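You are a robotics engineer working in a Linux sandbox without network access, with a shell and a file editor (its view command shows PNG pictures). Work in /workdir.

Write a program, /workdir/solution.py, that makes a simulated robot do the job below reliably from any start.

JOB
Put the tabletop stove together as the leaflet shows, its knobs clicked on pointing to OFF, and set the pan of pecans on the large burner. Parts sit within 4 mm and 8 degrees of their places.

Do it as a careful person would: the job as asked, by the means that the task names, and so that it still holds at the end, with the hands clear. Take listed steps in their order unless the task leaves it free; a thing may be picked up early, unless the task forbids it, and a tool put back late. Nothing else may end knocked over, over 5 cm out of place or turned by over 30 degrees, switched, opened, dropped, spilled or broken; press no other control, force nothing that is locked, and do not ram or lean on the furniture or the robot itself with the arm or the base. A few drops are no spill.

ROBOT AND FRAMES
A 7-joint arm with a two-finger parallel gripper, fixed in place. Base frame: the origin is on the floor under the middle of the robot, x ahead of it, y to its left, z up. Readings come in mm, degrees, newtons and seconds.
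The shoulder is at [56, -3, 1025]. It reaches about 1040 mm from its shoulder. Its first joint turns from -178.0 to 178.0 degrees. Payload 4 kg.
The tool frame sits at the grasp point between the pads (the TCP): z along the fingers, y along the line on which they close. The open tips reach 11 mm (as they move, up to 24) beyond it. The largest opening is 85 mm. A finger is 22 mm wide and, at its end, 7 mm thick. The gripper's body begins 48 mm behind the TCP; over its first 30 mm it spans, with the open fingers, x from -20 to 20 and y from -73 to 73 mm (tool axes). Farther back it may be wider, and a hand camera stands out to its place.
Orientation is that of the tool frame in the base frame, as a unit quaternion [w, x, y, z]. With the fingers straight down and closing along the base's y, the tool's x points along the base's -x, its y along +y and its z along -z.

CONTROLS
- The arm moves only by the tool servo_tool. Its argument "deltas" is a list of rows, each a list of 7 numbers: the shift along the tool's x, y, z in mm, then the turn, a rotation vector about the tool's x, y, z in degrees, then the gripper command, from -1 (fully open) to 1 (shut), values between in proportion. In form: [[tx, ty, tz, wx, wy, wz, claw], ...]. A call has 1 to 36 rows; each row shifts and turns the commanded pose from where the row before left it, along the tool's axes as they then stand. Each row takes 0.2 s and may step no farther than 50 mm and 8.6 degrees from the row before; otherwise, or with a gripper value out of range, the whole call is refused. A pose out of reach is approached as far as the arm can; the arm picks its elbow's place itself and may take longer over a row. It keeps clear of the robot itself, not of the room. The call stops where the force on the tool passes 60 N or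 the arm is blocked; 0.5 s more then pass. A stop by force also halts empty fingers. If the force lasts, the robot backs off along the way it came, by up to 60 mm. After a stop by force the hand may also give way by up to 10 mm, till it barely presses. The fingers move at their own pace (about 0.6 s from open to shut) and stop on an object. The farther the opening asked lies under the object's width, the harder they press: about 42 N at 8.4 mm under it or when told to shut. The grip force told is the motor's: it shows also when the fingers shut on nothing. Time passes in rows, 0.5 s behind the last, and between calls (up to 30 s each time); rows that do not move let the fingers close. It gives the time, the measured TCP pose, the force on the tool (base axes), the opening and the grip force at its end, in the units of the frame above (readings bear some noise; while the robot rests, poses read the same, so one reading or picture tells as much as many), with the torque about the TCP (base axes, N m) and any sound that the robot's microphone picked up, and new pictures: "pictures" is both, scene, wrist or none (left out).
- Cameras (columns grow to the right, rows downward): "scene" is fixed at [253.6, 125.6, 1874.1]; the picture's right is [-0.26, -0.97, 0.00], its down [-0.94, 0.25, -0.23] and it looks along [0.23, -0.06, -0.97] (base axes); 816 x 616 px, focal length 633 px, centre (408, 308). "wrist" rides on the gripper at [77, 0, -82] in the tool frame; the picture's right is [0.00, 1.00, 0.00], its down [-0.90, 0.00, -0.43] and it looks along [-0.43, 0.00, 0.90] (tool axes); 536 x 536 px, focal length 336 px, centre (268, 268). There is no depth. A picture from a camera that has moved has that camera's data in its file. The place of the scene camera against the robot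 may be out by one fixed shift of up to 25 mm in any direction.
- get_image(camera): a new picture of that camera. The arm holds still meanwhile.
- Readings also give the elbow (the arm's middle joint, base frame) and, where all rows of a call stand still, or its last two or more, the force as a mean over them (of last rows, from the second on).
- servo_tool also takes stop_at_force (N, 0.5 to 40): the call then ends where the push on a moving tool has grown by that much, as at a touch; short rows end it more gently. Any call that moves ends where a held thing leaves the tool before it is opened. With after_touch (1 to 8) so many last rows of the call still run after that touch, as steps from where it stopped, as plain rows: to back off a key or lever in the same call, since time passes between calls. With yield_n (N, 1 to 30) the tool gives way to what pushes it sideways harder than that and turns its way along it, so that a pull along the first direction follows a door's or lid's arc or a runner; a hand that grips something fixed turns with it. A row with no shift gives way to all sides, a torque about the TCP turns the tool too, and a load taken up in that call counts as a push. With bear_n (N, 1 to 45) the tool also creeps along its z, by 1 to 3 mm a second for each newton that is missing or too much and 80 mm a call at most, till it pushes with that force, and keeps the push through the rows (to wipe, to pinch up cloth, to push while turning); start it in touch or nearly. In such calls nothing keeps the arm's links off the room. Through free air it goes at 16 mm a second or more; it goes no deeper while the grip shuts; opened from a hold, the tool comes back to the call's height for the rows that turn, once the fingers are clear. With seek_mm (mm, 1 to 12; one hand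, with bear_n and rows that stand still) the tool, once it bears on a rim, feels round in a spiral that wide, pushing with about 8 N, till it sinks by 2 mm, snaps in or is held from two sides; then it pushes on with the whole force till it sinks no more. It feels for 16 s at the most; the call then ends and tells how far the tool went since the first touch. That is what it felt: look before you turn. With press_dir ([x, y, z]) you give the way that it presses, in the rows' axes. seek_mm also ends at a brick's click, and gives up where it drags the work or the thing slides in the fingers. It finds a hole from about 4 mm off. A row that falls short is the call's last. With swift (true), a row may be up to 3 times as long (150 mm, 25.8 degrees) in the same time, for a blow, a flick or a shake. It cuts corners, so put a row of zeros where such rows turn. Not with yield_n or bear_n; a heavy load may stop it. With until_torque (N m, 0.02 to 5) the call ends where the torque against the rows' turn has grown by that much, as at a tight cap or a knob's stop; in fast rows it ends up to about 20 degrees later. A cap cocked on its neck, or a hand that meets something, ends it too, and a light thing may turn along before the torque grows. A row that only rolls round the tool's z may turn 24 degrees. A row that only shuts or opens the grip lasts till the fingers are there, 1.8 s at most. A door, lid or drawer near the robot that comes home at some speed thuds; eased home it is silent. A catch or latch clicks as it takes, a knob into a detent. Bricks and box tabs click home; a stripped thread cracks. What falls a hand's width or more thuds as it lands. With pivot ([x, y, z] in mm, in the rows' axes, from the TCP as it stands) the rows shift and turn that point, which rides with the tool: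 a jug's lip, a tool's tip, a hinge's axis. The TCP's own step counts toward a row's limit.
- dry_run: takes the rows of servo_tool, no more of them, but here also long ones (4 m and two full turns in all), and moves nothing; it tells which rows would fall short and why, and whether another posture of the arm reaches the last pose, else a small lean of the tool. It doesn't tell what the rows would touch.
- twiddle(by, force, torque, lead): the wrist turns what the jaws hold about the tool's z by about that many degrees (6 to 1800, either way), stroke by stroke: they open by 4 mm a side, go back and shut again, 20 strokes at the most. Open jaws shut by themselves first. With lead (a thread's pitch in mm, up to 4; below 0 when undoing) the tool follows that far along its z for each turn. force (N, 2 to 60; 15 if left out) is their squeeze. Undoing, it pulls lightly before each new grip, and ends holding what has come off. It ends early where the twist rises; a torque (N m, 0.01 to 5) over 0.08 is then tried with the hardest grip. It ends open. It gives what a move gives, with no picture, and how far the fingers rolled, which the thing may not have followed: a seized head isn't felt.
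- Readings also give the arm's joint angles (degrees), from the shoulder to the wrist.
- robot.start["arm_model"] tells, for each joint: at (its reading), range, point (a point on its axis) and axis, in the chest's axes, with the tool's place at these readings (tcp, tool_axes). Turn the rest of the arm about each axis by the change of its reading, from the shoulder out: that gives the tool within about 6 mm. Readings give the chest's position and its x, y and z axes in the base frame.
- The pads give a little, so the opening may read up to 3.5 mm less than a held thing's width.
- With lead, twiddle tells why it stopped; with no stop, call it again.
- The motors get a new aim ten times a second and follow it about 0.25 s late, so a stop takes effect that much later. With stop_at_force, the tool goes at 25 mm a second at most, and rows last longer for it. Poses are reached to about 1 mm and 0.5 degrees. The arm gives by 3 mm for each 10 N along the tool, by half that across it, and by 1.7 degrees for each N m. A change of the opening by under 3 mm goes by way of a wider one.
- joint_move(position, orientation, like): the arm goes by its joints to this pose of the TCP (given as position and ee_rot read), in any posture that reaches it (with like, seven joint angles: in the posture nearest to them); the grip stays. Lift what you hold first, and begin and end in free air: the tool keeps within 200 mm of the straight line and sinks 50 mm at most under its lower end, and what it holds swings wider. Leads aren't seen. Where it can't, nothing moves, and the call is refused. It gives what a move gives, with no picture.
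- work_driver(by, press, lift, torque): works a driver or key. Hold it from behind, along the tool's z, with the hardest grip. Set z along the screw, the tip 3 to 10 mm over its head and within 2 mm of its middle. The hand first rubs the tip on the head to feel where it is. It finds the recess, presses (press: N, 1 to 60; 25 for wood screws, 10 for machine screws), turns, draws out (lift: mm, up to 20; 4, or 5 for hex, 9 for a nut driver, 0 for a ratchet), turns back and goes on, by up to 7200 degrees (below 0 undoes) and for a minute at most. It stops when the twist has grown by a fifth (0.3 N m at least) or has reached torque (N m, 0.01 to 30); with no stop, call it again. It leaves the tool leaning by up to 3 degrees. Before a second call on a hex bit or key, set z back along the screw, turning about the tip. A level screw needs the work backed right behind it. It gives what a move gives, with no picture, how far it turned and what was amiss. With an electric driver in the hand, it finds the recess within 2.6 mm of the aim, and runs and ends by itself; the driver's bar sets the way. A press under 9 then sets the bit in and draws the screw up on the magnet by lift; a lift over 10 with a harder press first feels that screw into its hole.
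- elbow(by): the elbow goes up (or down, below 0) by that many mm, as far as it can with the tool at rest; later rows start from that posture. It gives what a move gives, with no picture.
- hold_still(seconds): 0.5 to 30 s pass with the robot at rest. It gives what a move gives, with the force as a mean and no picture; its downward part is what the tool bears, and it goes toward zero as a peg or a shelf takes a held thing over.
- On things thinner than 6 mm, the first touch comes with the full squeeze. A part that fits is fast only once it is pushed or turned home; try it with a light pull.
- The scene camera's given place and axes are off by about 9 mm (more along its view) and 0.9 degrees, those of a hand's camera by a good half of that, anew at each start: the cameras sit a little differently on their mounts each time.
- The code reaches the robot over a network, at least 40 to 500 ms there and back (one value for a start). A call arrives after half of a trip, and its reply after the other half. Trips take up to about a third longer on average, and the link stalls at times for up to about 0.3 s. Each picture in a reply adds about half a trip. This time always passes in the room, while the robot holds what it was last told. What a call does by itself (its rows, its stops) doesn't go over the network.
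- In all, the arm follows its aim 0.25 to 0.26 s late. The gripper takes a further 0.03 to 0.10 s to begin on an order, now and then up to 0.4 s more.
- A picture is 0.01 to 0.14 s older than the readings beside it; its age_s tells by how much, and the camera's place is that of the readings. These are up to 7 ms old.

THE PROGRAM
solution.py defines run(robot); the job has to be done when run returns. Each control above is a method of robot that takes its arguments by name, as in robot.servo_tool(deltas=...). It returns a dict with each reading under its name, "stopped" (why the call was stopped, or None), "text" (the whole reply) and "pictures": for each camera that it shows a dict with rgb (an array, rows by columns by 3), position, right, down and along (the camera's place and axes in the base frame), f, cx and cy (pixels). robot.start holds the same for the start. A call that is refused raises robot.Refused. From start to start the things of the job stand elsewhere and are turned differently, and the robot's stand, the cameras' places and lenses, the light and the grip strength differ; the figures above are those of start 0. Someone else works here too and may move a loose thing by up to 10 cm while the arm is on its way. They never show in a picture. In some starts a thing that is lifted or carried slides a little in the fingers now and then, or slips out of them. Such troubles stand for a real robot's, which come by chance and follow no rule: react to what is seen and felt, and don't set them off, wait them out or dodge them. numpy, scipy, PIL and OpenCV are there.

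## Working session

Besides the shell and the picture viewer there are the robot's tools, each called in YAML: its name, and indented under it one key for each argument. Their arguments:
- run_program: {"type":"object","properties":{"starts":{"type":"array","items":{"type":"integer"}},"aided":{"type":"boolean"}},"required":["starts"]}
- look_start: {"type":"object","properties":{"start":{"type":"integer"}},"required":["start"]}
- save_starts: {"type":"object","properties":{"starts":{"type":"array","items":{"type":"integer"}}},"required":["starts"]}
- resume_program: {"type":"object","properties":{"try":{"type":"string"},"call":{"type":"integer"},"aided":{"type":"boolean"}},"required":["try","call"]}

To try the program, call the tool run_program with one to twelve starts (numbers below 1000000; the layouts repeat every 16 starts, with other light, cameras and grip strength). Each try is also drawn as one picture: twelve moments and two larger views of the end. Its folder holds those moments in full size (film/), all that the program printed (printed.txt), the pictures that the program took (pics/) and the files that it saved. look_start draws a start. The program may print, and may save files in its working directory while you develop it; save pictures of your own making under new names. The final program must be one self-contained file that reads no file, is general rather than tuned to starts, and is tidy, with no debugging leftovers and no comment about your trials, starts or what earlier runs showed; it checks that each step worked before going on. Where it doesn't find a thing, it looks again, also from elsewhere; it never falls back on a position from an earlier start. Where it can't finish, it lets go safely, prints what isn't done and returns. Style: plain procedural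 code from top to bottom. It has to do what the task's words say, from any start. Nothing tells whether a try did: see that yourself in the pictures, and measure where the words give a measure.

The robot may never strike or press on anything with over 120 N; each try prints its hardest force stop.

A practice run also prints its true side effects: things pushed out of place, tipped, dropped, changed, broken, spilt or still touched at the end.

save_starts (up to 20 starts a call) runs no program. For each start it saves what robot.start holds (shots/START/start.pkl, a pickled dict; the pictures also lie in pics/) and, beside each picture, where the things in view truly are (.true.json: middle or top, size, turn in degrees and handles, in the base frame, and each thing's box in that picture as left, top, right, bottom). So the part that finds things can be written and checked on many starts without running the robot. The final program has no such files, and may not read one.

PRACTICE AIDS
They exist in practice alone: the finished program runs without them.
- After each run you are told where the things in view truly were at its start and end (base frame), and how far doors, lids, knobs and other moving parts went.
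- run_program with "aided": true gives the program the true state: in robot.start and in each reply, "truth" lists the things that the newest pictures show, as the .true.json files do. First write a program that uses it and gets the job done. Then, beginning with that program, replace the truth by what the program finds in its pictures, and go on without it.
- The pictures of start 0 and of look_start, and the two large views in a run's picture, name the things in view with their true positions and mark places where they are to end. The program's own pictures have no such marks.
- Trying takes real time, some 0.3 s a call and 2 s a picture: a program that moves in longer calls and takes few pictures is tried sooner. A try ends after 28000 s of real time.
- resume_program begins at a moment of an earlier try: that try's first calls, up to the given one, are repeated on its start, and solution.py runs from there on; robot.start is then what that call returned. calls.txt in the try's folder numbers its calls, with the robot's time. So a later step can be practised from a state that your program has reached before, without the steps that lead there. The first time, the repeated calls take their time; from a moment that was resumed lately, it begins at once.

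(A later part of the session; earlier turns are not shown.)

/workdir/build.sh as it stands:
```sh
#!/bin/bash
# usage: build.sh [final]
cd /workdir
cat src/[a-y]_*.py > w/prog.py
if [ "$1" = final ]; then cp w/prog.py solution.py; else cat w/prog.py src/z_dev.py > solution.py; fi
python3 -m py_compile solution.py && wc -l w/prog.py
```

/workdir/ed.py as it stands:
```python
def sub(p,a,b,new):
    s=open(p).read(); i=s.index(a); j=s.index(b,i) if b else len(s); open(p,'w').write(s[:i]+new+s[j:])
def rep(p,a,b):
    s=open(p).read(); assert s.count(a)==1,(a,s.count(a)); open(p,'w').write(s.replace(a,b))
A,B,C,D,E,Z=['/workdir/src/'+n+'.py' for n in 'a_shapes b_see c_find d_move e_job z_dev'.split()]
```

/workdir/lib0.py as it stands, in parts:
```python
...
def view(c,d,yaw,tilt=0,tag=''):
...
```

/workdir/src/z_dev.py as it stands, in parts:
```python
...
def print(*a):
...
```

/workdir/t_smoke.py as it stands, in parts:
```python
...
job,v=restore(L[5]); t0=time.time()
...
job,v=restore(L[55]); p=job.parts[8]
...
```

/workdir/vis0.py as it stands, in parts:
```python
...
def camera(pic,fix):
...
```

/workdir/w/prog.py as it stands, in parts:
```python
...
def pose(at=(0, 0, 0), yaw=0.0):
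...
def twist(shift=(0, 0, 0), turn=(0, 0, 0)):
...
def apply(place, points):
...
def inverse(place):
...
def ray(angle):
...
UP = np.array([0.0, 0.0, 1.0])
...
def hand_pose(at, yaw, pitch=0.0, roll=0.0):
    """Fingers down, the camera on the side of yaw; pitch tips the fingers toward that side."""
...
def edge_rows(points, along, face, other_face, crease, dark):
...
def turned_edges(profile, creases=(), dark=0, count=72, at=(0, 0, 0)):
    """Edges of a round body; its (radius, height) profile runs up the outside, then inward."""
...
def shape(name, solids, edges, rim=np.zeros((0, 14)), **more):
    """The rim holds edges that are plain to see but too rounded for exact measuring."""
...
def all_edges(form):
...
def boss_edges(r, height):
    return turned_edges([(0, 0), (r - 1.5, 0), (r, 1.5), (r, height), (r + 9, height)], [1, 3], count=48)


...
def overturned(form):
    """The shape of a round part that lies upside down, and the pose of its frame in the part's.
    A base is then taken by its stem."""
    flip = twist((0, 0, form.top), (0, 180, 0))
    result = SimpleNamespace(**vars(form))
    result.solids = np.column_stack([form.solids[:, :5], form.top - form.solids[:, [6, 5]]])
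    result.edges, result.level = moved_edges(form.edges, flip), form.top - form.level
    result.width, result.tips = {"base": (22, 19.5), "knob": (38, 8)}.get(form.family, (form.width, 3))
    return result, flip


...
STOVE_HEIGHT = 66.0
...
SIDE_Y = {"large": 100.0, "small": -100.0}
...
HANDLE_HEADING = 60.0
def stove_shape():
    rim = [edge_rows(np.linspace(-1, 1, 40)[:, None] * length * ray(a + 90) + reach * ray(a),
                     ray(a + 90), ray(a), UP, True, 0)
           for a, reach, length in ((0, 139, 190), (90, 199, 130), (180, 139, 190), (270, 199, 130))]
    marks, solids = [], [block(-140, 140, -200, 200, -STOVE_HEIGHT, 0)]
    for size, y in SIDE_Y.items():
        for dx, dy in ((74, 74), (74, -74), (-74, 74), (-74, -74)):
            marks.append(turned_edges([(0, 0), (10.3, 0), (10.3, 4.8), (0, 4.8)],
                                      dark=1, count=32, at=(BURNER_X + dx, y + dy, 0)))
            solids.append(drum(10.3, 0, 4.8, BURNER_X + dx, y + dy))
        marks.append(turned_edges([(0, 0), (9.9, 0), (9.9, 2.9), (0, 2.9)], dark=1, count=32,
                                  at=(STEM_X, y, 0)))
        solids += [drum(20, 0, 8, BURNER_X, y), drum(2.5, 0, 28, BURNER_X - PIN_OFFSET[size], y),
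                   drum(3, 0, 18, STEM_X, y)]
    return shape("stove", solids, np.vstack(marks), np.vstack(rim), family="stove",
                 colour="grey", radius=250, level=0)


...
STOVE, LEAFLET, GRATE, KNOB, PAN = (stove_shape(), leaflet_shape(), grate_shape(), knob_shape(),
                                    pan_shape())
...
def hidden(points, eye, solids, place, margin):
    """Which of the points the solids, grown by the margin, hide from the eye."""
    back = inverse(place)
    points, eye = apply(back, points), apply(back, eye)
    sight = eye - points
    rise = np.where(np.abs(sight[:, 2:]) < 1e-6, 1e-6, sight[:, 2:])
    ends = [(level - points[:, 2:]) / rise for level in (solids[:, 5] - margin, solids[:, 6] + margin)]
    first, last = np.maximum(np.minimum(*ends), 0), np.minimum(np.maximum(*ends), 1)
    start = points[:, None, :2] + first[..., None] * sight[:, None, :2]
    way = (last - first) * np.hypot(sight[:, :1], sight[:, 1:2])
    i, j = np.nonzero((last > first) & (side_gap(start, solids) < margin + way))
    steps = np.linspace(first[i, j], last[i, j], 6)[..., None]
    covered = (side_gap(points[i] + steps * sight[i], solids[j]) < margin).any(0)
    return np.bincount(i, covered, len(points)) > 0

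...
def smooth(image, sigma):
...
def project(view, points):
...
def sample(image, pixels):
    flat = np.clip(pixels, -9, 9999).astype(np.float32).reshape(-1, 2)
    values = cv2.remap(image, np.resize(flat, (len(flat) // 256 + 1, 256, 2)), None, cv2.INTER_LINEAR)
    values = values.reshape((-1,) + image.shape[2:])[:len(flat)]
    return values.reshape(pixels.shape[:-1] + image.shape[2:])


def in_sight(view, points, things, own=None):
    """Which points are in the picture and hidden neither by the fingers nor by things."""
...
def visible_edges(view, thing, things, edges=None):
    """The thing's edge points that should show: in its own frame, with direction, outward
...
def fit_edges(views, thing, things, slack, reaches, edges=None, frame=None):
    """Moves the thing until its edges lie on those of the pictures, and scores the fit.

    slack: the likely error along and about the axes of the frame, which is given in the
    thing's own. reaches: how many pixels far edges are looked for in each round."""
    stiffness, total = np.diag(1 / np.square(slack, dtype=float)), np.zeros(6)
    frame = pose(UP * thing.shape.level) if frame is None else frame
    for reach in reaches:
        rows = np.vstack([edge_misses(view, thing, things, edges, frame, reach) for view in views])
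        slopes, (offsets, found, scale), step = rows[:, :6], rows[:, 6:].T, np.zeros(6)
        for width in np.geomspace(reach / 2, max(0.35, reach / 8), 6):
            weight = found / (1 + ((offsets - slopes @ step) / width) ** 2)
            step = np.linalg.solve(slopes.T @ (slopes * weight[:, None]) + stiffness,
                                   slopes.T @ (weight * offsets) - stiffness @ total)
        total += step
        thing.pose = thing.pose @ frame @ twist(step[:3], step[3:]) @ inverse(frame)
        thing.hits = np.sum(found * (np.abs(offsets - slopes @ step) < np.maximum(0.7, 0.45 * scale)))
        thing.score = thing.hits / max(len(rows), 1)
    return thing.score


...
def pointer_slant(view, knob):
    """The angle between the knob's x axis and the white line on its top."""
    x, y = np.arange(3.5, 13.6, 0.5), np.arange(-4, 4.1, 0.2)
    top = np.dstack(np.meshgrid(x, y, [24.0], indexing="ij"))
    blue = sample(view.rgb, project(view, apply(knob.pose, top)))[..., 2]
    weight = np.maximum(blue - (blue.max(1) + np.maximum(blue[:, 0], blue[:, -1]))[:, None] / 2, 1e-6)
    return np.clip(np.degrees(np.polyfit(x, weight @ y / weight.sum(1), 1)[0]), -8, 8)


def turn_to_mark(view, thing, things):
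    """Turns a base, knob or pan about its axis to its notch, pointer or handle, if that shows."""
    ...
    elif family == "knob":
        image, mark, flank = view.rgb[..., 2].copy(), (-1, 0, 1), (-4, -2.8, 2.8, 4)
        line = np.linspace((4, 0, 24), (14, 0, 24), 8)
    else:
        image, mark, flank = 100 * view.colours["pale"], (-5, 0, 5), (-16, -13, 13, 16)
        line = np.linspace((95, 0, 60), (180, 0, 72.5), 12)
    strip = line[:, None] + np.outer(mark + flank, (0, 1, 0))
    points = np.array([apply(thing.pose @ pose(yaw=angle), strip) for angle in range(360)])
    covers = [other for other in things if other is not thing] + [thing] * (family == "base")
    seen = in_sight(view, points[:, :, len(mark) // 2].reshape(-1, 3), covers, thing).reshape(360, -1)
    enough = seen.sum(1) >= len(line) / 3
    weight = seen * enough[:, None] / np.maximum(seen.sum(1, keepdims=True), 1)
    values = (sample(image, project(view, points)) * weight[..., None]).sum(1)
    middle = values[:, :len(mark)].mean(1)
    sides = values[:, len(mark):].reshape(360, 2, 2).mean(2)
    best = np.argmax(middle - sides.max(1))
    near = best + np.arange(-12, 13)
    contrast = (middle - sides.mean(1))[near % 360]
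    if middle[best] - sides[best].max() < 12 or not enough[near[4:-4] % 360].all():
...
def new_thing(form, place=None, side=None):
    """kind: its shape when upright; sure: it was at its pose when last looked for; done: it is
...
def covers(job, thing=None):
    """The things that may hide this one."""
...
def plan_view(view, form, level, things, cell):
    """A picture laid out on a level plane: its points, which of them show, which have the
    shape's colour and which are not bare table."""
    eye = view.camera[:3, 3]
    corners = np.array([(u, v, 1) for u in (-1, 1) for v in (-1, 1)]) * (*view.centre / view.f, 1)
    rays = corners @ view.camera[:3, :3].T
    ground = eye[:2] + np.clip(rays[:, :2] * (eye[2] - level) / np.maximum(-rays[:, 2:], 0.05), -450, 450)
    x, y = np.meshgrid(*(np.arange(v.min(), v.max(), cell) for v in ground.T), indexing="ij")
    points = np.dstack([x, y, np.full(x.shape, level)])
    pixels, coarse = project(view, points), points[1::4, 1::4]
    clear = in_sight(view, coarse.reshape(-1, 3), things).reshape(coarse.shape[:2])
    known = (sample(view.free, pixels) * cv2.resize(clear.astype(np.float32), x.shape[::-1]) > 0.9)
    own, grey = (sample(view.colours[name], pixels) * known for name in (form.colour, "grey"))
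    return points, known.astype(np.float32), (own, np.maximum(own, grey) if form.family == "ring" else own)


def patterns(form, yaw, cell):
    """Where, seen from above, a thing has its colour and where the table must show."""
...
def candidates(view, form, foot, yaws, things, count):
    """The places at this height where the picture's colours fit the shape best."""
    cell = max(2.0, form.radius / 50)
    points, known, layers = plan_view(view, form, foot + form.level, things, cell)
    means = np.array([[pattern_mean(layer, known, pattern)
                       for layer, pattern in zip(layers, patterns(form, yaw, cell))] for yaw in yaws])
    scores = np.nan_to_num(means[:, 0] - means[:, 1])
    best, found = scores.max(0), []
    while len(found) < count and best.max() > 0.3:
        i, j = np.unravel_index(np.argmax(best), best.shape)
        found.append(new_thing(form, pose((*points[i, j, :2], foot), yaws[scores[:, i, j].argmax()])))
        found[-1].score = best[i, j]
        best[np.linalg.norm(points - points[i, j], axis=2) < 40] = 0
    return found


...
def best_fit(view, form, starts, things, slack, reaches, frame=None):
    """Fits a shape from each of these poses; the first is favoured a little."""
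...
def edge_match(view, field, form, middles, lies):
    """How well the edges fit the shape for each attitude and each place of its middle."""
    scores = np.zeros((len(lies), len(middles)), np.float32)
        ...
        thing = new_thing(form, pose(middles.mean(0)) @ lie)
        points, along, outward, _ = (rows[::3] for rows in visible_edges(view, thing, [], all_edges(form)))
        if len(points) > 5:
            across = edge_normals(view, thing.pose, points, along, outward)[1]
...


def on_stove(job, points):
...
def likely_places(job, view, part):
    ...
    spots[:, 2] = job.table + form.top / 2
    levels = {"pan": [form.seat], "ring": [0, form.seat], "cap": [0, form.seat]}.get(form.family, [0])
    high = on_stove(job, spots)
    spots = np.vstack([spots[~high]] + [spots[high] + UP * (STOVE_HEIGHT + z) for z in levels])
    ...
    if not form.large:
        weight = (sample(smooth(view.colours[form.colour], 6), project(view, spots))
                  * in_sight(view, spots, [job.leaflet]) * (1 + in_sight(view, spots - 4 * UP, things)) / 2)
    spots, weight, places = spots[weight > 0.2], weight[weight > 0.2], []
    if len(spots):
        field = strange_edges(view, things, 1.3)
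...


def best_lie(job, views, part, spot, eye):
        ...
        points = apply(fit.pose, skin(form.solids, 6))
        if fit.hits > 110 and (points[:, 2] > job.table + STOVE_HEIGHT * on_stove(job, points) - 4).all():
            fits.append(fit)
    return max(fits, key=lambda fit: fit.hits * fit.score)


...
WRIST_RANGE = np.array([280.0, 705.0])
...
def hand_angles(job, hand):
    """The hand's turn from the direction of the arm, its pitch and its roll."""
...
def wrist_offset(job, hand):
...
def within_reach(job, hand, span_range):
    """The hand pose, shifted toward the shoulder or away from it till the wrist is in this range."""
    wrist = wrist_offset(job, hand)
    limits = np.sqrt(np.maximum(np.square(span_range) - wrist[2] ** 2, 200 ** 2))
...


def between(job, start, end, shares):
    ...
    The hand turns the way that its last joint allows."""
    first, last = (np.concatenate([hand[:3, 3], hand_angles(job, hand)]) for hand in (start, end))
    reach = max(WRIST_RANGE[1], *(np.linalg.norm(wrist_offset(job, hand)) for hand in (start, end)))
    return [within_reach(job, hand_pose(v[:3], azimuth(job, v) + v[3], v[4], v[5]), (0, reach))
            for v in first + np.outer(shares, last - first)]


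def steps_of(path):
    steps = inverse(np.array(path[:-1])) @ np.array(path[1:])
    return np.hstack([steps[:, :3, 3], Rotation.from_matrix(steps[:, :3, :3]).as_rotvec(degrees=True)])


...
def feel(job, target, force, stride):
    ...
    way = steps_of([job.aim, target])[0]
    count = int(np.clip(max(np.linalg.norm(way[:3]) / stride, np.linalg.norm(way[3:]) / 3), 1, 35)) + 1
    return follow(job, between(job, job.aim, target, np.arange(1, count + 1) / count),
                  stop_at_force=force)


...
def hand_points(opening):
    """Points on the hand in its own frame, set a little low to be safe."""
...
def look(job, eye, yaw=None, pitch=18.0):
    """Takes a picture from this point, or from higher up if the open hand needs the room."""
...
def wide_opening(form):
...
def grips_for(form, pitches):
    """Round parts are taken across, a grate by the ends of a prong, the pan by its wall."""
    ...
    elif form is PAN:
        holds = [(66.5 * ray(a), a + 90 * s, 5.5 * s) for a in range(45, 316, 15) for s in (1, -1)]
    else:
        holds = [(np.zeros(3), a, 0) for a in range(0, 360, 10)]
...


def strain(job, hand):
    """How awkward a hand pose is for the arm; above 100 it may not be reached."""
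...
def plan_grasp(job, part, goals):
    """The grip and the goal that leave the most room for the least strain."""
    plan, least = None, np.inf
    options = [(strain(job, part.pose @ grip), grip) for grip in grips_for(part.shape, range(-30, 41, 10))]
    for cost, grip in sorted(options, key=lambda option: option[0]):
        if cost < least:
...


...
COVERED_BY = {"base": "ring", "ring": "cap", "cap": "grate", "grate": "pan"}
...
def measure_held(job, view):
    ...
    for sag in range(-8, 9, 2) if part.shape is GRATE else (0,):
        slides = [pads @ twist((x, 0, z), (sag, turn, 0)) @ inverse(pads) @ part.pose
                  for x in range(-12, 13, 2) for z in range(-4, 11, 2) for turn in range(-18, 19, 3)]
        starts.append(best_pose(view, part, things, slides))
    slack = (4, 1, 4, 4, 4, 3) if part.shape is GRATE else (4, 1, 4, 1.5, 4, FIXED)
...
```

```bash
cd /workdir && cp -r src src_bak4 && python3 - <<'E'
from ed import *
rep(A,'''    return turned_edges([(0, 0), (r - 1.5, 0), (r, 1.5), (r, height), (r + 9, height)], [1, 3], count=48)
''','''    profile = [(0, 0), (r - 1.5, 0), (r, 1.5), (r, height), (r + 9, height)]
    return turned_edges(profile, [1, 3], count=48)
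''')
rep(A,'''    result.width, result.tips = {"base": (22, 19.5), "knob": (38, 8)}.get(form.family, (form.width, 3))
''','''    holds = {"base": (22, 19.5), "knob": (38, 8)}
    result.width, result.tips = holds.get(form.family, (form.width, 3))
''')
rep(A,'''    rim = [edge_rows(np.linspace(-1, 1, 40)[:, None] * length * ray(a + 90) + reach * ray(a),
                     ray(a + 90), ray(a), UP, True, 0)
           for a, reach, length in ((0, 139, 190), (90, 199, 130), (180, 139, 190), (270, 199, 130))]
''','''    sides = ((0, 139, 190), (90, 199, 130), (180, 139, 190), (270, 199, 130))
    rim = [edge_rows(np.linspace(-1, 1, 40)[:, None] * length * ray(a + 90) + reach * ray(a),
                     ray(a + 90), ray(a), UP, True, 0) for a, reach, length in sides]
''')
rep(A,'''    ends = [(level - points[:, 2:]) / rise for level in (solids[:, 5] - margin, solids[:, 6] + margin)]
''','''    ends = [(z - points[:, 2:]) / rise for z in (solids[:, 5] - margin, solids[:, 6] + margin)]
''')
rep(B,'''    values = cv2.remap(image, np.resize(flat, (len(flat) // 256 + 1, 256, 2)), None, cv2.INTER_LINEAR)
    values = values.reshape((-1,) + image.shape[2:])[:len(flat)]
    return values.reshape(pixels.shape[:-1] + image.shape[2:])
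''','''    sheet = np.resize(flat, (len(flat) // 256 + 1, 256, 2))
    values = cv2.remap(image, sheet, None, cv2.INTER_LINEAR).reshape((-1,) + image.shape[2:])
    return values[:len(flat)].reshape(pixels.shape[:-1] + image.shape[2:])
''')
rep(B,'''        thing.hits = np.sum(found * (np.abs(offsets - slopes @ step) < np.maximum(0.7, 0.45 * scale)))
''','''        close = np.abs(offsets - slopes @ step) < np.maximum(0.7, 0.45 * scale)
        thing.hits = np.sum(found * close)
''')
rep(B,'''    weight = np.maximum(blue - (blue.max(1) + np.maximum(blue[:, 0], blue[:, -1]))[:, None] / 2, 1e-6)
''','''    half = (blue.max(1) + np.maximum(blue[:, 0], blue[:, -1])) / 2
    weight = np.maximum(blue - half[:, None], 1e-6)
''')
rep(B,'''    covers = [other for other in things if other is not thing] + [thing] * (family == "base")
    seen = in_sight(view, points[:, :, len(mark) // 2].reshape(-1, 3), covers, thing).reshape(360, -1)
''','''    things = [other for other in things if other is not thing] + [thing] * (family == "base")
    axis = points[:, :, len(mark) // 2].reshape(-1, 3)
    seen = in_sight(view, axis, things, thing).reshape(360, -1)
''')
rep(C,'''    corners = np.array([(u, v, 1) for u in (-1, 1) for v in (-1, 1)]) * (*view.centre / view.f, 1)
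    rays = corners @ view.camera[:3, :3].T
    ground = eye[:2] + np.clip(rays[:, :2] * (eye[2] - level) / np.maximum(-rays[:, 2:], 0.05), -450, 450)
''','''    corners = np.array([(u, v, 1) for u in (-1, 1) for v in (-1, 1)]) * (*view.centre / view.f, 1)
    rays = corners @ view.camera[:3, :3].T
    spread = rays[:, :2] * (eye[2] - level) / np.maximum(-rays[:, 2:], 0.05)
    ground = eye[:2] + np.clip(spread, -450, 450)
''')
rep(C,'''    known = (sample(view.free, pixels) * cv2.resize(clear.astype(np.float32), x.shape[::-1]) > 0.9)
''','''    known = sample(view.free, pixels) * cv2.resize(clear.astype(np.float32), x.shape[::-1]) > 0.9
''')
rep(C,'''    return points, known.astype(np.float32), (own, np.maximum(own, grey) if form.family == "ring" else own)
''','''    covered = np.maximum(own, grey) if form.family == "ring" else own
    return points, known.astype(np.float32), (own, covered)
''')
rep(C,'''                       for layer, pattern in zip(layers, patterns(form, yaw, cell))] for yaw in yaws])
''','''                       for layer, pattern in zip(layers, patterns(form, yaw, cell))]
                      for yaw in yaws])
''')
rep(C,'''        found.append(new_thing(form, pose((*points[i, j, :2], foot), yaws[scores[:, i, j].argmax()])))
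''','''        yaw = yaws[scores[:, i, j].argmax()]
        found.append(new_thing(form, pose((*points[i, j, :2], foot), yaw)))
''')
rep(C,'''        points, along, outward, _ = (rows[::3] for rows in visible_edges(view, thing, [], all_edges(form)))
''','''        edges = visible_edges(view, thing, [], all_edges(form))
        points, along, outward, _ = (rows[::3] for rows in edges)
''')
rep(C,'''    levels = {"pan": [form.seat], "ring": [0, form.seat], "cap": [0, form.seat]}.get(form.family, [0])
''','''    levels = {form.seat} if form is PAN else {0, form.seat * (form.period == 0)}
''')
rep(C,'''        weight = (sample(smooth(view.colours[form.colour], 6), project(view, spots))
                  * in_sight(view, spots, [job.leaflet]) * (1 + in_sight(view, spots - 4 * UP, things)) / 2)
''','''        weight = (sample(smooth(view.colours[form.colour], 6), project(view, spots))
                  * in_sight(view, spots, [job.leaflet])
                  * (1 + in_sight(view, spots - 4 * UP, things)) / 2)
''')
rep(C,'''        if fit.hits > 110 and (points[:, 2] > job.table + STOVE_HEIGHT * on_stove(job, points) - 4).all():
''','''        ground = job.table + STOVE_HEIGHT * on_stove(job, points)
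        if fit.hits > 110 and (points[:, 2] > ground - 4).all():
''')
rep(D,'''    """The hand pose, shifted toward the shoulder or away from it till the wrist is in this range."""
''','''    """The hand pose, shifted to or from the shoulder until the wrist is within this range."""
''')
rep(D,'''    first, last = (np.concatenate([hand[:3, 3], hand_angles(job, hand)]) for hand in (start, end))
    reach = max(WRIST_RANGE[1], *(np.linalg.norm(wrist_offset(job, hand)) for hand in (start, end)))
''','''    first, last = (np.concatenate([hand[:3, 3], hand_angles(job, hand)]) for hand in (start, end))
    reach = max(WRIST_RANGE[1], *np.linalg.norm([wrist_offset(job, start), wrist_offset(job, end)], axis=1))
''') if 0 else None
rep(D,'''    return np.hstack([steps[:, :3, 3], Rotation.from_matrix(steps[:, :3, :3]).as_rotvec(degrees=True)])
''','''    turns = Rotation.from_matrix(steps[:, :3, :3]).as_rotvec(degrees=True)
    return np.hstack([steps[:, :3, 3], turns])
''')
rep(D,'''    count = int(np.clip(max(np.linalg.norm(way[:3]) / stride, np.linalg.norm(way[3:]) / 3), 1, 35)) + 1
''','''    rows = max(np.linalg.norm(way[:3]) / stride, np.linalg.norm(way[3:]) / 3)
    count = int(np.clip(rows, 1, 35)) + 1
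''')
rep(D,'''        holds = [(66.5 * ray(a), a + 90 * s, 5.5 * s) for a in range(45, 316, 15) for s in (1, -1)]
''','''        holds = [(66.5 * ray(a), a + 90 * s, 5.5 * s) for a in range(45, 316, 15) for s in (1, -1)]
''')
E
./build.sh; awk 'length>100{print FILENAME":"FNR": "$0}' src/[a-e]*.py
```

```text
1625 w/prog.py
src/d_move.py:203:     return look(job, apply(pose(point, yaw), distance * ray(90 - tilt)[[0, 2, 1]]), yaw, 25.5 - tilt)
src/d_move.py:235:     return (0.03 * turn + 0.3 * np.hypot(pitch, roll) + max(swivel - 80, 0) + 0.5 * max(25 - bend, 0)
src/d_move.py:242:     points = apply(place @ grip, np.vstack([hand_points(form.width), hand_points(wide_opening(form))]))
src/d_move.py:270:     options = [(strain(job, part.pose @ grip), grip) for grip in grips_for(part.shape, range(-30, 41, 10))]
src/d_move.py:288:     pitches, best, least = [hand_pose((0, 0, 0), 0, pitch) for pitch in range(-50, 71, 10)], None, np.inf
src/d_move.py:300:     """Poses in which the held part touches a free spot of the table, the more upright the cheaper."""
src/d_move.py:312:     return job.stove.pose @ pose((x, SIDE_Y[part.side], part.shape.seat), 180 * (part.shape.family == "base"))
src/d_move.py:319:         return [(seat @ pose(yaw=HANDLE_HEADING + off), 0.6 * abs(off)) for off in range(-90, 91, 15)]
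src/e_job.py:115:         places = [place for place in places if all(np.linalg.norm(place[1] - old) > 20 for old in tried)]
src/e_job.py:145:             known = part.shape.period != 360 or (part.shape is PAN and before[2, 3] > job.table + 99)
src/e_job.py:172:         covered = any(other.side == part.side and other.shape.family == COVERED_BY.get(part.shape.family)
src/e_job.py:222:                   for x in range(-12, 13, 2) for z in range(-4, 11, 2) for turn in range(-18, 19, 3)]
src/e_job.py:225:     fit = best_fit(view, part.shape, starts, things, slack, (5, 3, 2, 1.5), inverse(part.pose) @ pads)
```

```bash
cd /workdir && python3 - <<'E'
from ed import *
rep(D,'''    return look(job, apply(pose(point, yaw), distance * ray(90 - tilt)[[0, 2, 1]]), yaw, 25.5 - tilt)
''','''    eye = apply(pose(point, yaw) @ twist(turn=(0, tilt, 0)), distance * UP)
    return look(job, eye, yaw, 25.5 - tilt)
''')
rep(D,'''    return (0.03 * turn + 0.3 * np.hypot(pitch, roll) + max(swivel - 80, 0) + 0.5 * max(25 - bend, 0)
            + 0.2 * max(beyond + 25, 0) + 10 * max(beyond, 0))
''','''    return (0.03 * turn + 0.3 * np.hypot(pitch, roll) + max(swivel - 80, 0)
            + 0.5 * max(25 - bend, 0) + 0.2 * max(beyond + 25, 0) + 10 * max(beyond, 0))
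''')
rep(D,'''    points = apply(place @ grip, np.vstack([hand_points(form.width), hand_points(wide_opening(form))]))
''','''    body = np.vstack([hand_points(form.width), hand_points(wide_opening(form))])
    points = apply(place @ grip, body)
''')
rep(D,'''    plan, least = None, np.inf
    options = [(strain(job, part.pose @ grip), grip) for grip in grips_for(part.shape, range(-30, 41, 10))]
''','''    plan, least, grips = None, np.inf, grips_for(part.shape, range(-30, 41, 10))
    options = [(strain(job, part.pose @ grip), grip) for grip in grips]
''')
rep(D,'''    pitches, best, least = [hand_pose((0, 0, 0), 0, pitch) for pitch in range(-50, 71, 10)], None, np.inf
''','''    pitches = [hand_pose((0, 0, 0), 0, pitch) for pitch in range(-50, 71, 10)]
    best, least = None, np.inf
''')
rep(D,'''"""Poses in which the held part touches a free spot of the table, the more upright the cheaper."""''','''"""Poses in which the held part touches a free spot of the table; upright ones are cheap."""''')
rep(D,'''    return job.stove.pose @ pose((x, SIDE_Y[part.side], part.shape.seat), 180 * (part.shape.family == "base"))
''','''    yaw = 180 if part.shape.family == "base" else 0
    return job.stove.pose @ pose((x, SIDE_Y[part.side], part.shape.seat), yaw)
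''')
rep(D,'''        return [(seat @ pose(yaw=HANDLE_HEADING + off), 0.6 * abs(off)) for off in range(-90, 91, 15)]
''','''        return [(seat @ pose(yaw=HANDLE_HEADING + a), 0.6 * abs(a)) for a in range(-90, 91, 15)]
''')
rep(E,'''        places = [place for place in places if all(np.linalg.norm(place[1] - old) > 20 for old in tried)]
''','''        places = [place for place in places
                  if all(np.linalg.norm(place[1] - old) > 20 for old in tried)]
''')
rep(E,'''            known = part.shape.period != 360 or (part.shape is PAN and before[2, 3] > job.table + 99)
            if known or turn_to_mark(view, part, covers(job, part)):
''','''            examined = part.shape is PAN and before[2, 3] > job.table + STOVE_HEIGHT
            if part.shape.period != 360 or examined or turn_to_mark(view, part, covers(job, part)):
''')
rep(E,'''        covered = any(other.side == part.side and other.shape.family == COVERED_BY.get(part.shape.family)
                      for other in placed)
''','''        cover = COVERED_BY.get(part.shape.family)
        covered = any(other.side == part.side and other.shape.family == cover for other in placed)
''')
rep(E,'''        slides = [pads @ twist((x, 0, z), (sag, turn, 0)) @ inverse(pads) @ part.pose
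                  for x in range(-12, 13, 2) for z in range(-4, 11, 2) for turn in range(-18, 19, 3)]
''','''        slides = [pads @ twist((x, 0, z), (sag, a, 0)) @ inverse(pads) @ part.pose
                  for x in range(-12, 13, 2) for z in range(-4, 11, 2) for a in range(-18, 19, 3)]
''')
rep(E,'''    fit = best_fit(view, part.shape, starts, things, slack, (5, 3, 2, 1.5), inverse(part.pose) @ pads)
''','''    frame = inverse(part.pose) @ pads
    fit = best_fit(view, part.shape, starts, things, slack, (5, 3, 2, 1.5), frame)
''')
E
./build.sh; awk 'length>100{print FILENAME":"FNR": "$0}' src/[a-e]*.py; python3 -c "
from tlib import *
print(apply(pose((1,2,3),30),290*ray(90-35)[[0,2,1]]), apply(pose((1,2,3),30)@twist(turn=(0,35,0)),290*UP))"; timeout 500 python3 t_smoke.py 2>&1 | tail -4; python3 t_fall4.py "range(0,30,4)"; python3 -m pyflakes w/prog.py 2>&1 | head
```

```text
1631 w/prog.py
[145.05  85.17 240.55] [145.05  85.17 240.55]
[('large burner base', array([   0.33,    0.24,    0.12, -171.  ])), ('small burner base', array([  -0.3 ,   -0.25,    0.12, -174.  ])), ('large flame ring', array([ 0.85, -0.59,  0.12,  0.  ])), ('small flame ring', array([0.79, 0.45, 0.12, 0.  ])), ('large burner cap', array([ 0.51, -0.03,  0.12,  0.  ])), ('small burner cap', array([0.8 , 0.21, 0.12, 0.  ])), ('grate', array([0.49, 0.84, 0.12, 0.11])), ('grate', array([0.77, 0.42, 0.12, 0.01])), ('knob', array([-0.72, -0.04,  0.12, 61.  ])), ('knob', array([ 0.73,  0.16,  0.12, 23.  ])), ('pan', array([ 1.15, -0.64,  0.12,  0.6 ]))] 10.7556471824646
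11 True 12 True 16 True 17 True 28 True 29 True 33 True 34 True 38 True 39 True 43 True 44 True 48 True 49 True 53 True 54 True 58 True 59 True 60 True 24 24
True
18576
0 small burner base 0 5.2* 1.6  1.4   0.6 1.8
4 large burner cap 8 3.4* 2.2  2.0  -> 10 sc 0.72 hits 188 err [ 0.1 -0.5 -0.5] 3.0 3.8
8 small burner cap 180 4.4* 1.3  1.0  -> 180 sc 0.71 hits 341 err [ 0.6 -0.2  1.6] 0.8 4.2
12 knob 0 4.7* 2.9  1.4  -> 0 sc 0.82 hits 271 err [-0.8  0.9  0.1] 1.5 3.5
16 knob 90 2.2* 2.0  1.8  -> 89 sc 0.72 hits 207 err [ 0.  -1.3 -0.5] 0.5 3.7
20 small burner cap 0 3.9* 2.4  1.6  -> 1 sc 0.75 hits 208 err [ 1.1 -0.3 -0. ] 1.5 4.0
24 large flame ring 72 2.4  2.0* 1.3  -> 72 sc 0.76 hits 259 err [-0.8  1.1  0.7] 2.9 3.9
28 knob 180 3.5  2.4* 1.7  -> 179 sc 0.80 hits 300 err [-0.4  0.8  0.5] 0.6 3.8
python3.13: No module named pyflakes
```

run_program:
  starts: [240,241,242,243,244,245,246,247]

```text
start 240: the program ran to its end; ended at 607 s after 228 calls; force stops 0; side effects: none; picture: runs/028_start240/film.png
truly, at the start (base frame, mm): tabletop stove middle [514.0, -40.0, 787.0], turned -89.0 degrees; large burner base middle [515.0, 294.0, 753.0], turned 166.0 degrees; large flame ring middle [430.0, 454.0, 749.0], turned -32.0 degrees; large burner cap middle [409.0, 253.0, 747.0], turned -94.0 degrees; burner grate middle [673.0, 329.0, 769.0], turned 9.0 degrees; small burner base middle [528.0, -433.0, 753.0], turned -100.0 degrees; small flame ring middle [389.0, -385.0, 749.0], turned 99.0 degrees; small burner cap middle [626.0, -353.0, 747.0], turned -83.0 degrees; burner grate middle [793.0, -378.0, 769.0], turned -55.0 degrees; pecan pan middle [794.0, -107.0, 781.0], turned 93.0 degrees; stove knob middle [514.0, 430.0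, 752.0], turned 18.0 degrees; stove knob middle [472.0, -350.0, 752.0], turned 89.0 degrees
truly, at the end (base frame, mm): tabletop stove middle [514.0, -40.0, 787.0], turned -89.0 degrees; burner grate middle [554.0, 61.0, 835.0], turned -89.0 degrees; small burner base middle [556.0, -140.0, 819.0], turned -90.0 degrees; small flame ring middle [556.0, -139.0, 835.0], turned 145.0 degrees; small burner cap middle [556.0, -139.0, 845.0], turned -68.0 degrees; burner grate middle [555.0, -141.0, 835.0], turned -89.0 degrees; pecan pan middle [579.0, 112.0, 905.0], turned 64.0 degrees; stove knob middle [416.0, 59.0, 821.0], turned -89.0 degrees; stove knob middle [418.0, -141.0, 821.0], turned -89.0 degrees
The stove is together and the pan stands on the large burner.
calls 228 views 75 sim time 606.6 cpu 72

start 241: the program ran to its end; ended at 759 s after 268 calls; force stops 0; side effects: none; picture: runs/028_start241/film.png
truly, at the start (base frame, mm): tabletop stove middle [513.0, -68.0, 787.0], turned -89.0 degrees; large burner base middle [521.0, 200.0, 753.0], turned -101.0 degrees; large flame ring middle [503.0, 400.0, 749.0], turned 149.0 degrees; large burner cap middle [436.0, 305.0, 747.0], turned -100.0 degrees; burner grate middle [726.0, 252.0, 769.0], turned -78.0 degrees; small burner base middle [448.0, -348.0, 753.0], turned -92.0 degrees; small flame ring middle [403.0, -517.0, 749.0], turned 147.0 degrees; small burner cap middle [538.0, -342.0, 747.0], turned -81.0 degrees; burner grate middle [560.0, -511.0, 769.0], turned 30.0 degrees; pecan pan middle [789.0, -164.0, 781.0], turned -90.0 degrees; stove knob middle [432.0, 219.0, 752.0], turned -172.0 degrees; stove knob middle [611.0, -348.0, 752.0], turned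 -112.0 degrees
truly, at the end (base frame, mm): tabletop stove middle [513.0, -68.0, 787.0], turned -89.0 degrees; burner grate middle [552.0, 34.0, 835.0], turned -179.0 degrees; small burner base middle [555.0, -167.0, 819.0], turned -89.0 degrees; small flame ring middle [554.0, -167.0, 835.0], turned 164.0 degrees; small burner cap middle [554.0, -167.0, 845.0], turned -50.0 degrees; burner grate middle [554.0, -166.0, 835.0], turned 0.0 degrees; pecan pan middle [579.0, 83.0, 905.0], turned 63.0 degrees; stove knob middle [415.0, 31.0, 821.0], turned -88.0 degrees; stove knob middle [417.0, -169.0, 821.0], turned -88.0 degrees
Again: the large flame ring is not between the fingers.
Again: the large burner cap is not between the fingers.
The stove is together and the pan stands on the large burner.
calls 268 views 91 sim time 758.4 cpu 88

start 242: the program ran to its end; ended at 660 s after 254 calls; force stops 0; side effects: none; picture: runs/028_start242/film.png
truly, at the start (base frame, mm): tabletop stove middle [422.0, 22.0, 787.0], turned 83.0 degrees; large burner base middle [364.0, 309.0, 753.0], turned -97.0 degrees; large flame ring middle [456.0, 510.0, 749.0], turned -139.0 degrees; large burner cap middle [277.0, 407.0, 747.0], turned 100.0 degrees; burner grate middle [620.0, 377.0, 769.0], turned -16.0 degrees; small burner base middle [405.0, -263.0, 753.0], turned -92.0 degrees; small flame ring middle [355.0, -447.0, 749.0], turned -98.0 degrees; small burner cap middle [424.0, -361.0, 747.0], turned -85.0 degrees; burner grate middle [581.0, -355.0, 769.0], turned -8.0 degrees; pecan pan middle [708.0, -74.0, 781.0], turned -97.0 degrees; stove knob middle [479.0, 427.0, 752.0], turned 48.0 degrees; stove knob middle [292.0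, -267.0, 752.0], turned -68.0 degrees
truly, at the end (base frame, mm): tabletop stove middle [422.0, 22.0, 787.0], turned 83.0 degrees; burner grate middle [395.0, 126.0, 835.0], turned -7.0 degrees; small burner base middle [394.0, 126.0, 819.0], turned 83.0 degrees; small flame ring middle [395.0, 126.0, 835.0], turned -30.0 degrees; small burner cap middle [395.0, 126.0, 845.0], turned -17.0 degrees; burner grate middle [370.0, -72.0, 835.0], turned -7.0 degrees; pecan pan middle [337.0, -118.0, 905.0], turned -126.0 degrees; stove knob middle [531.0, 108.0, 821.0], turned 83.0 degrees; stove knob middle [505.0, -90.0, 821.0], turned 83.0 degrees
Again: the fingers met something on the way to the large burner base.
The stove is together and the pan stands on the large burner.
calls 254 views 86 sim time 660.2 cpu 95

start 243: the program ran to its end; ended at 572 s after 234 calls; force stops 0; side effects: none; picture: runs/028_start243/film.png
truly, at the start (base frame, mm): tabletop stove middle [516.0, -132.0, 787.0], turned -90.0 degrees; large burner base middle [437.0, 146.0, 753.0], turned -42.0 degrees; large flame ring middle [508.0, 327.0, 749.0], turned -138.0 degrees; large burner cap middle [406.0, 288.0, 747.0], turned -30.0 degrees; burner grate middle [713.0, 233.0, 769.0], turned 77.0 degrees; small burner base middle [488.0, -397.0, 753.0], turned -79.0 degrees; small flame ring middle [434.0, -544.0, 749.0], turned 115.0 degrees; small burner cap middle [510.0, -487.0, 747.0], turned -103.0 degrees; burner grate middle [683.0, -494.0, 769.0], turned 149.0 degrees; pecan pan middle [838.0, -240.0, 781.0], turned 28.0 degrees; stove knob middle [567.0, 131.0, 752.0], turned -170.0 degrees; stove knob middle [404.0, -410.0, 752.0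], turned -55.0 degrees
truly, at the end (base frame, mm): tabletop stove middle [516.0, -132.0, 787.0], turned -90.0 degrees; burner grate middle [556.0, -32.0, 835.0], turned 0.0 degrees; small burner base middle [556.0, -232.0, 819.0], turned -90.0 degrees; small flame ring middle [557.0, -232.0, 835.0], turned 160.0 degrees; small burner cap middle [556.0, -233.0, 845.0], turned -88.0 degrees; burner grate middle [556.0, -232.0, 835.0], turned -180.0 degrees; pecan pan middle [586.0, 17.0, 905.0], turned 57.0 degrees; stove knob middle [419.0, -32.0, 821.0], turned -91.0 degrees; stove knob middle [419.0, -232.0, 821.0], turned -90.0 degrees
The stove is together and the pan stands on the large burner.
calls 234 views 75 sim time 572.1 cpu 71

start 244: the program ran to its end; ended at 783 s after 318 calls; force stops 0; side effects: none; picture: runs/028_start244/film.png
truly, at the start (base frame, mm): tabletop stove middle [427.0, -123.0, 787.0], turned -86.0 degrees; large burner base middle [723.0, -128.0, 753.0], turned 66.0 degrees; large flame ring middle [390.0, 139.0, 749.0], turned -113.0 degrees; large burner cap middle [355.0, 248.0, 747.0], turned -75.0 degrees; burner grate middle [543.0, 298.0, 769.0], turned -2.0 degrees; small burner base middle [350.0, -621.0, 753.0], turned 117.0 degrees; small flame ring middle [473.0, -572.0, 749.0], turned 20.0 degrees; small burner cap middle [374.0, -379.0, 747.0], turned 49.0 degrees; burner grate middle [522.0, -433.0, 769.0], turned -90.0 degrees; pecan pan middle [701.0, -339.0, 781.0], turned -95.0 degrees; stove knob middle [298.0, 131.0, 752.0], turned -105.0 degrees; stove knob middle [343.0, -453.0, 752.0], turned 173.0 degrees
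truly, at the end (base frame, mm): tabletop stove middle [427.0, -123.0, 787.0], turned -86.0 degrees; burner grate middle [460.0, -21.0, 835.0], turned 4.0 degrees; small burner base middle [474.0, -221.0, 819.0], turned -86.0 degrees; small flame ring middle [473.0, -220.0, 835.0], turned 84.0 degrees; small burner cap middle [473.0, -220.0, 845.0], turned 110.0 degrees; burner grate middle [475.0, -220.0, 835.0], turned 4.0 degrees; pecan pan middle [485.0, 30.0, 905.0], turned 65.0 degrees; stove knob middle [324.0, -30.0, 821.0], turned -84.0 degrees; stove knob middle [337.0, -229.0, 821.0], turned -86.0 degrees
Again: the small burner cap has slipped out of the fingers.
Again: the knob is not between the fingers.
Again: the knob has slipped out of the fingers.
Again: the pan has slipped out of the fingers.
The stove is together and the pan stands on the large burner.
calls 318 views 107 sim time 782.9 cpu 94

start 245: the program ran to its end; ended at 547 s after 231 calls; force stops 0; side effects: none; picture: runs/028_start245/film.png
truly, at the start (base frame, mm): tabletop stove middle [464.0, -125.0, 787.0], turned -89.0 degrees; large burner base middle [464.0, 145.0, 753.0], turned 81.0 degrees; large flame ring middle [371.0, 295.0, 749.0], turned 178.0 degrees; large burner cap middle [475.0, 299.0, 747.0], turned -41.0 degrees; burner grate middle [647.0, 240.0, 769.0], turned 69.0 degrees; small burner base middle [424.0, -418.0, 753.0], turned -82.0 degrees; small flame ring middle [439.0, -511.0, 749.0], turned 43.0 degrees; small burner cap middle [538.0, -473.0, 747.0], turned -135.0 degrees; burner grate middle [714.0, -483.0, 769.0], turned -79.0 degrees; pecan pan middle [787.0, -175.0, 781.0], turned 17.0 degrees; stove knob middle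 [377.0, 130.0, 752.0], turned -93.0 degrees; stove knob middle [344.0, -560.0, 752.0], turned 172.0 degrees; stove leaflet middle [878.0, 186.0, 873.0], turned -90.0 degrees
truly, at the end (base frame, mm): tabletop stove middle [464.0, -125.0, 787.0], turned -89.0 degrees; burner grate middle [502.0, -24.0, 835.0], turned 0.0 degrees; small burner base middle [506.0, -224.0, 819.0], turned -90.0 degrees; small flame ring middle [506.0, -224.0, 835.0], turned 89.0 degrees; small burner cap middle [506.0, -225.0, 845.0], turned -120.0 degrees; burner grate middle [506.0, -224.0, 835.0], turned 1.0 degrees; pecan pan middle [531.0, 25.0, 905.0], turned 61.0 degrees; stove knob middle [366.0, -26.0, 821.0], turned -90.0 degrees; stove knob middle [368.0, -226.0, 821.0], turned -89.0 degrees
The stove is together and the pan stands on the large burner.
calls 231 views 75 sim time 547.0 cpu 64

start 246: the program ran to its end; ended at 943 s after 314 calls; force stops 0; side effects: none; picture: runs/028_start246/film.png
truly, at the start (base frame, mm): tabletop stove middle [486.0, -115.0, 787.0], turned -90.0 degrees; large burner base middle [443.0, 156.0, 753.0], turned -95.0 degrees; large flame ring middle [446.0, 340.0, 749.0], turned 125.0 degrees; large burner cap middle [423.0, 244.0, 747.0], turned -99.0 degrees; burner grate middle [607.0, 215.0, 769.0], turned -173.0 degrees; small burner base middle [472.0, -447.0, 753.0], turned -70.0 degrees; small flame ring middle [482.0, -550.0, 749.0], turned 76.0 degrees; small burner cap middle [348.0, -432.0, 747.0], turned -69.0 degrees; burner grate middle [642.0, -570.0, 769.0], turned 76.0 degrees; pecan pan middle [792.0, -197.0, 781.0], turned -1.0 degrees; stove knob middle [333.0, 192.0, 752.0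], turned -1.0 degrees; stove knob middle [366.0, -593.0, 752.0], turned 69.0 degrees; stove leaflet middle [818.0, 218.0, 873.0], turned -93.0 degrees
truly, at the end (base frame, mm): tabletop stove middle [486.0, -115.0, 787.0], turned -90.0 degrees; large burner base middle [526.0, -15.0, 819.0], turned -89.0 degrees; burner grate middle [526.0, -15.0, 835.0], turned -180.0 degrees; small burner base middle [527.0, -215.0, 819.0], turned -90.0 degrees; small flame ring middle [527.0, -215.0, 835.0], turned 107.0 degrees; small burner cap middle [527.0, -216.0, 845.0], turned -38.0 degrees; burner grate middle [527.0, -216.0, 835.0], turned 0.0 degrees; pecan pan middle [553.0, 35.0, 905.0], turned 61.0 degrees; stove knob middle [389.0, -16.0, 821.0], turned -89.0 degrees; stove knob middle [390.0, -216.0, 821.0], turned -90.0 degrees
Again: the small burner base is not between the fingers.
Again: the large burner cap has slipped out of the fingers.
Again: the large burner cap has slipped out of the fingers.
The stove is together and the pan stands on the large burner.
calls 314 views 105 sim time 942.4 cpu 103

start 247: the program ran to its end; ended at 559 s after 233 calls; force stops 0; side effects: none; picture: runs/028_start247/film.png
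truly, at the start (base frame, mm): tabletop stove middle [469.0, -36.0, 787.0], turned -92.0 degrees; large burner base middle [447.0, 246.0, 753.0], turned -2.0 degrees; large flame ring middle [471.0, 419.0, 749.0], turned -139.0 degrees; large burner cap middle [379.0, 367.0, 747.0], turned -102.0 degrees; burner grate middle [640.0, 387.0, 769.0], turned -144.0 degrees; small burner base middle [445.0, -302.0, 753.0], turned -94.0 degrees; small flame ring middle [427.0, -419.0, 749.0], turned -12.0 degrees; small burner cap middle [335.0, -438.0, 747.0], turned -15.0 degrees; burner grate middle [623.0, -420.0, 769.0], turned 172.0 degrees; pecan pan middle [799.0, -128.0, 781.0], turned -47.0 degrees; stove knob middle [346.0, 241.0, 752.0], turned 28.0 degrees; stove knob middle [362.0, -312.0, 752.0], turned 45.0 degrees
truly, at the end (base frame, mm): tabletop stove middle [469.0, -36.0, 787.0], turned -92.0 degrees; large burner base middle [514.0, 62.0, 819.0], turned -92.0 degrees; large flame ring middle [514.0, 62.0, 835.0], turned -171.0 degrees; burner grate middle [513.0, 62.0, 835.0], turned -92.0 degrees; small burner base middle [506.0, -138.0, 819.0], turned -92.0 degrees; small flame ring middle [505.0, -138.0, 835.0], turned 31.0 degrees; small burner cap middle [505.0, -138.0, 845.0], turned 28.0 degrees; burner grate middle [505.0, -138.0, 835.0], turned -92.0 degrees; pecan pan middle [546.0, 109.0, 905.0], turned 57.0 degrees; stove knob middle [376.0, 67.0, 821.0], turned -92.0 degrees; stove knob middle [369.0, -133.0, 821.0], turned -92.0 degrees
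The stove is together and the pan stands on the large burner.
calls 233 views 76 sim time 558.7 cpu 74
```

```bash
cd /workdir; ls runs/028_start241 runs/028_start241/film | head -40; python3 odd.py 28 4 | cut -c1-190
```

```text
runs/028_start241:
calls.txt
dev.txt
film
film.png
log.pkl
log1.pkl
pics
printed.txt
solution.py

runs/028_start241/film:
00_0s.png
01_28s.png
02_59s.png
03_102s.png
04_137s.png
05_178s.png
06_232s.png
07_295s.png
08_371s.png
09_514s.png
10_641s.png
11_759s.png
== 028_start240
== 028_start241
large flame ring   [63 t=190 v23] stands_at False sc 0.05 large flame ring
large flame ring   Again: the large flame ring is not between the fingers.
large burner cap   [119 t=359 v43] stands_at False sc 0.43 large burner cap
large burner cap   Again: the large burner cap is not between the fingers.
== 028_start242
                   [24 t=90 v11] search large flame ring [454.8 511.2 741. ] h0.0 l0.0
large burner base  Again: the fingers met something on the way to the large burner base.
== 028_start243
== 028_start244
small burner cap   [124 t=322] ! stopped in row 8: the held thing left the tool; the commanded pose is now the measured one None [373.0, -380.3, 838.1] 0.2 [-0.2, -0.5, 0.5]
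small burner cap   Again: the small burner cap has slipped out of the fingers.
knob               [212 t=525 v70] stands_at False sc 0.07 knob
knob               Again: the knob is not between the fingers.
knob               [253 t=628] ! stopped in row 11: the held thing left the tool; the commanded pose is now the measured one None [342.1, -453.9, 871.6] 0.1 [0.2, 0.1, 0.0]
knob               Again: the knob has slipped out of the fingers.
pan                [293 t=725] ! stopped in row 10: the held thing left the tool; the commanded pose is now the measured one None [644.6, -309.7, 904.0] 0.0 [-0.3, 0.2, 1.6]
pan                Again: the pan has slipped out of the fingers.
pan                [299 t=738 v100] search pan [ 704.7 -280.4  740.3] h-98.5 l0.0
== 028_start245
== 028_start246
small burner base  [44 t=147 v17] stands_at False sc 0.08 small burner base
small burner base  Again: the small burner base is not between the fingers.
large burner cap   [121 t=377] ! stopped in row 11: the held thing left the tool; the commanded pose is now the measured one None [422.2, 244.5, 876.8] 0.0 [0.1, 0.5, 2.3]
large burner cap   Again: the large burner cap has slipped out of the fingers.
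large burner cap   [143 t=448] ! stopped in row 9: the held thing left the tool; the commanded pose is now the measured one thud [464.8, 121.8, 895.4] 0.0 [0.7, -3.5, 0.1]
large burner cap   Again: the large burner cap has slipped out of the fingers.
large burner cap   [170 t=544 v58] set_aside done
== 028_start247
                   [18 t=64 v8] search small burner base [ 446.5 -300.9  740.6] h0.0 l0.0
```

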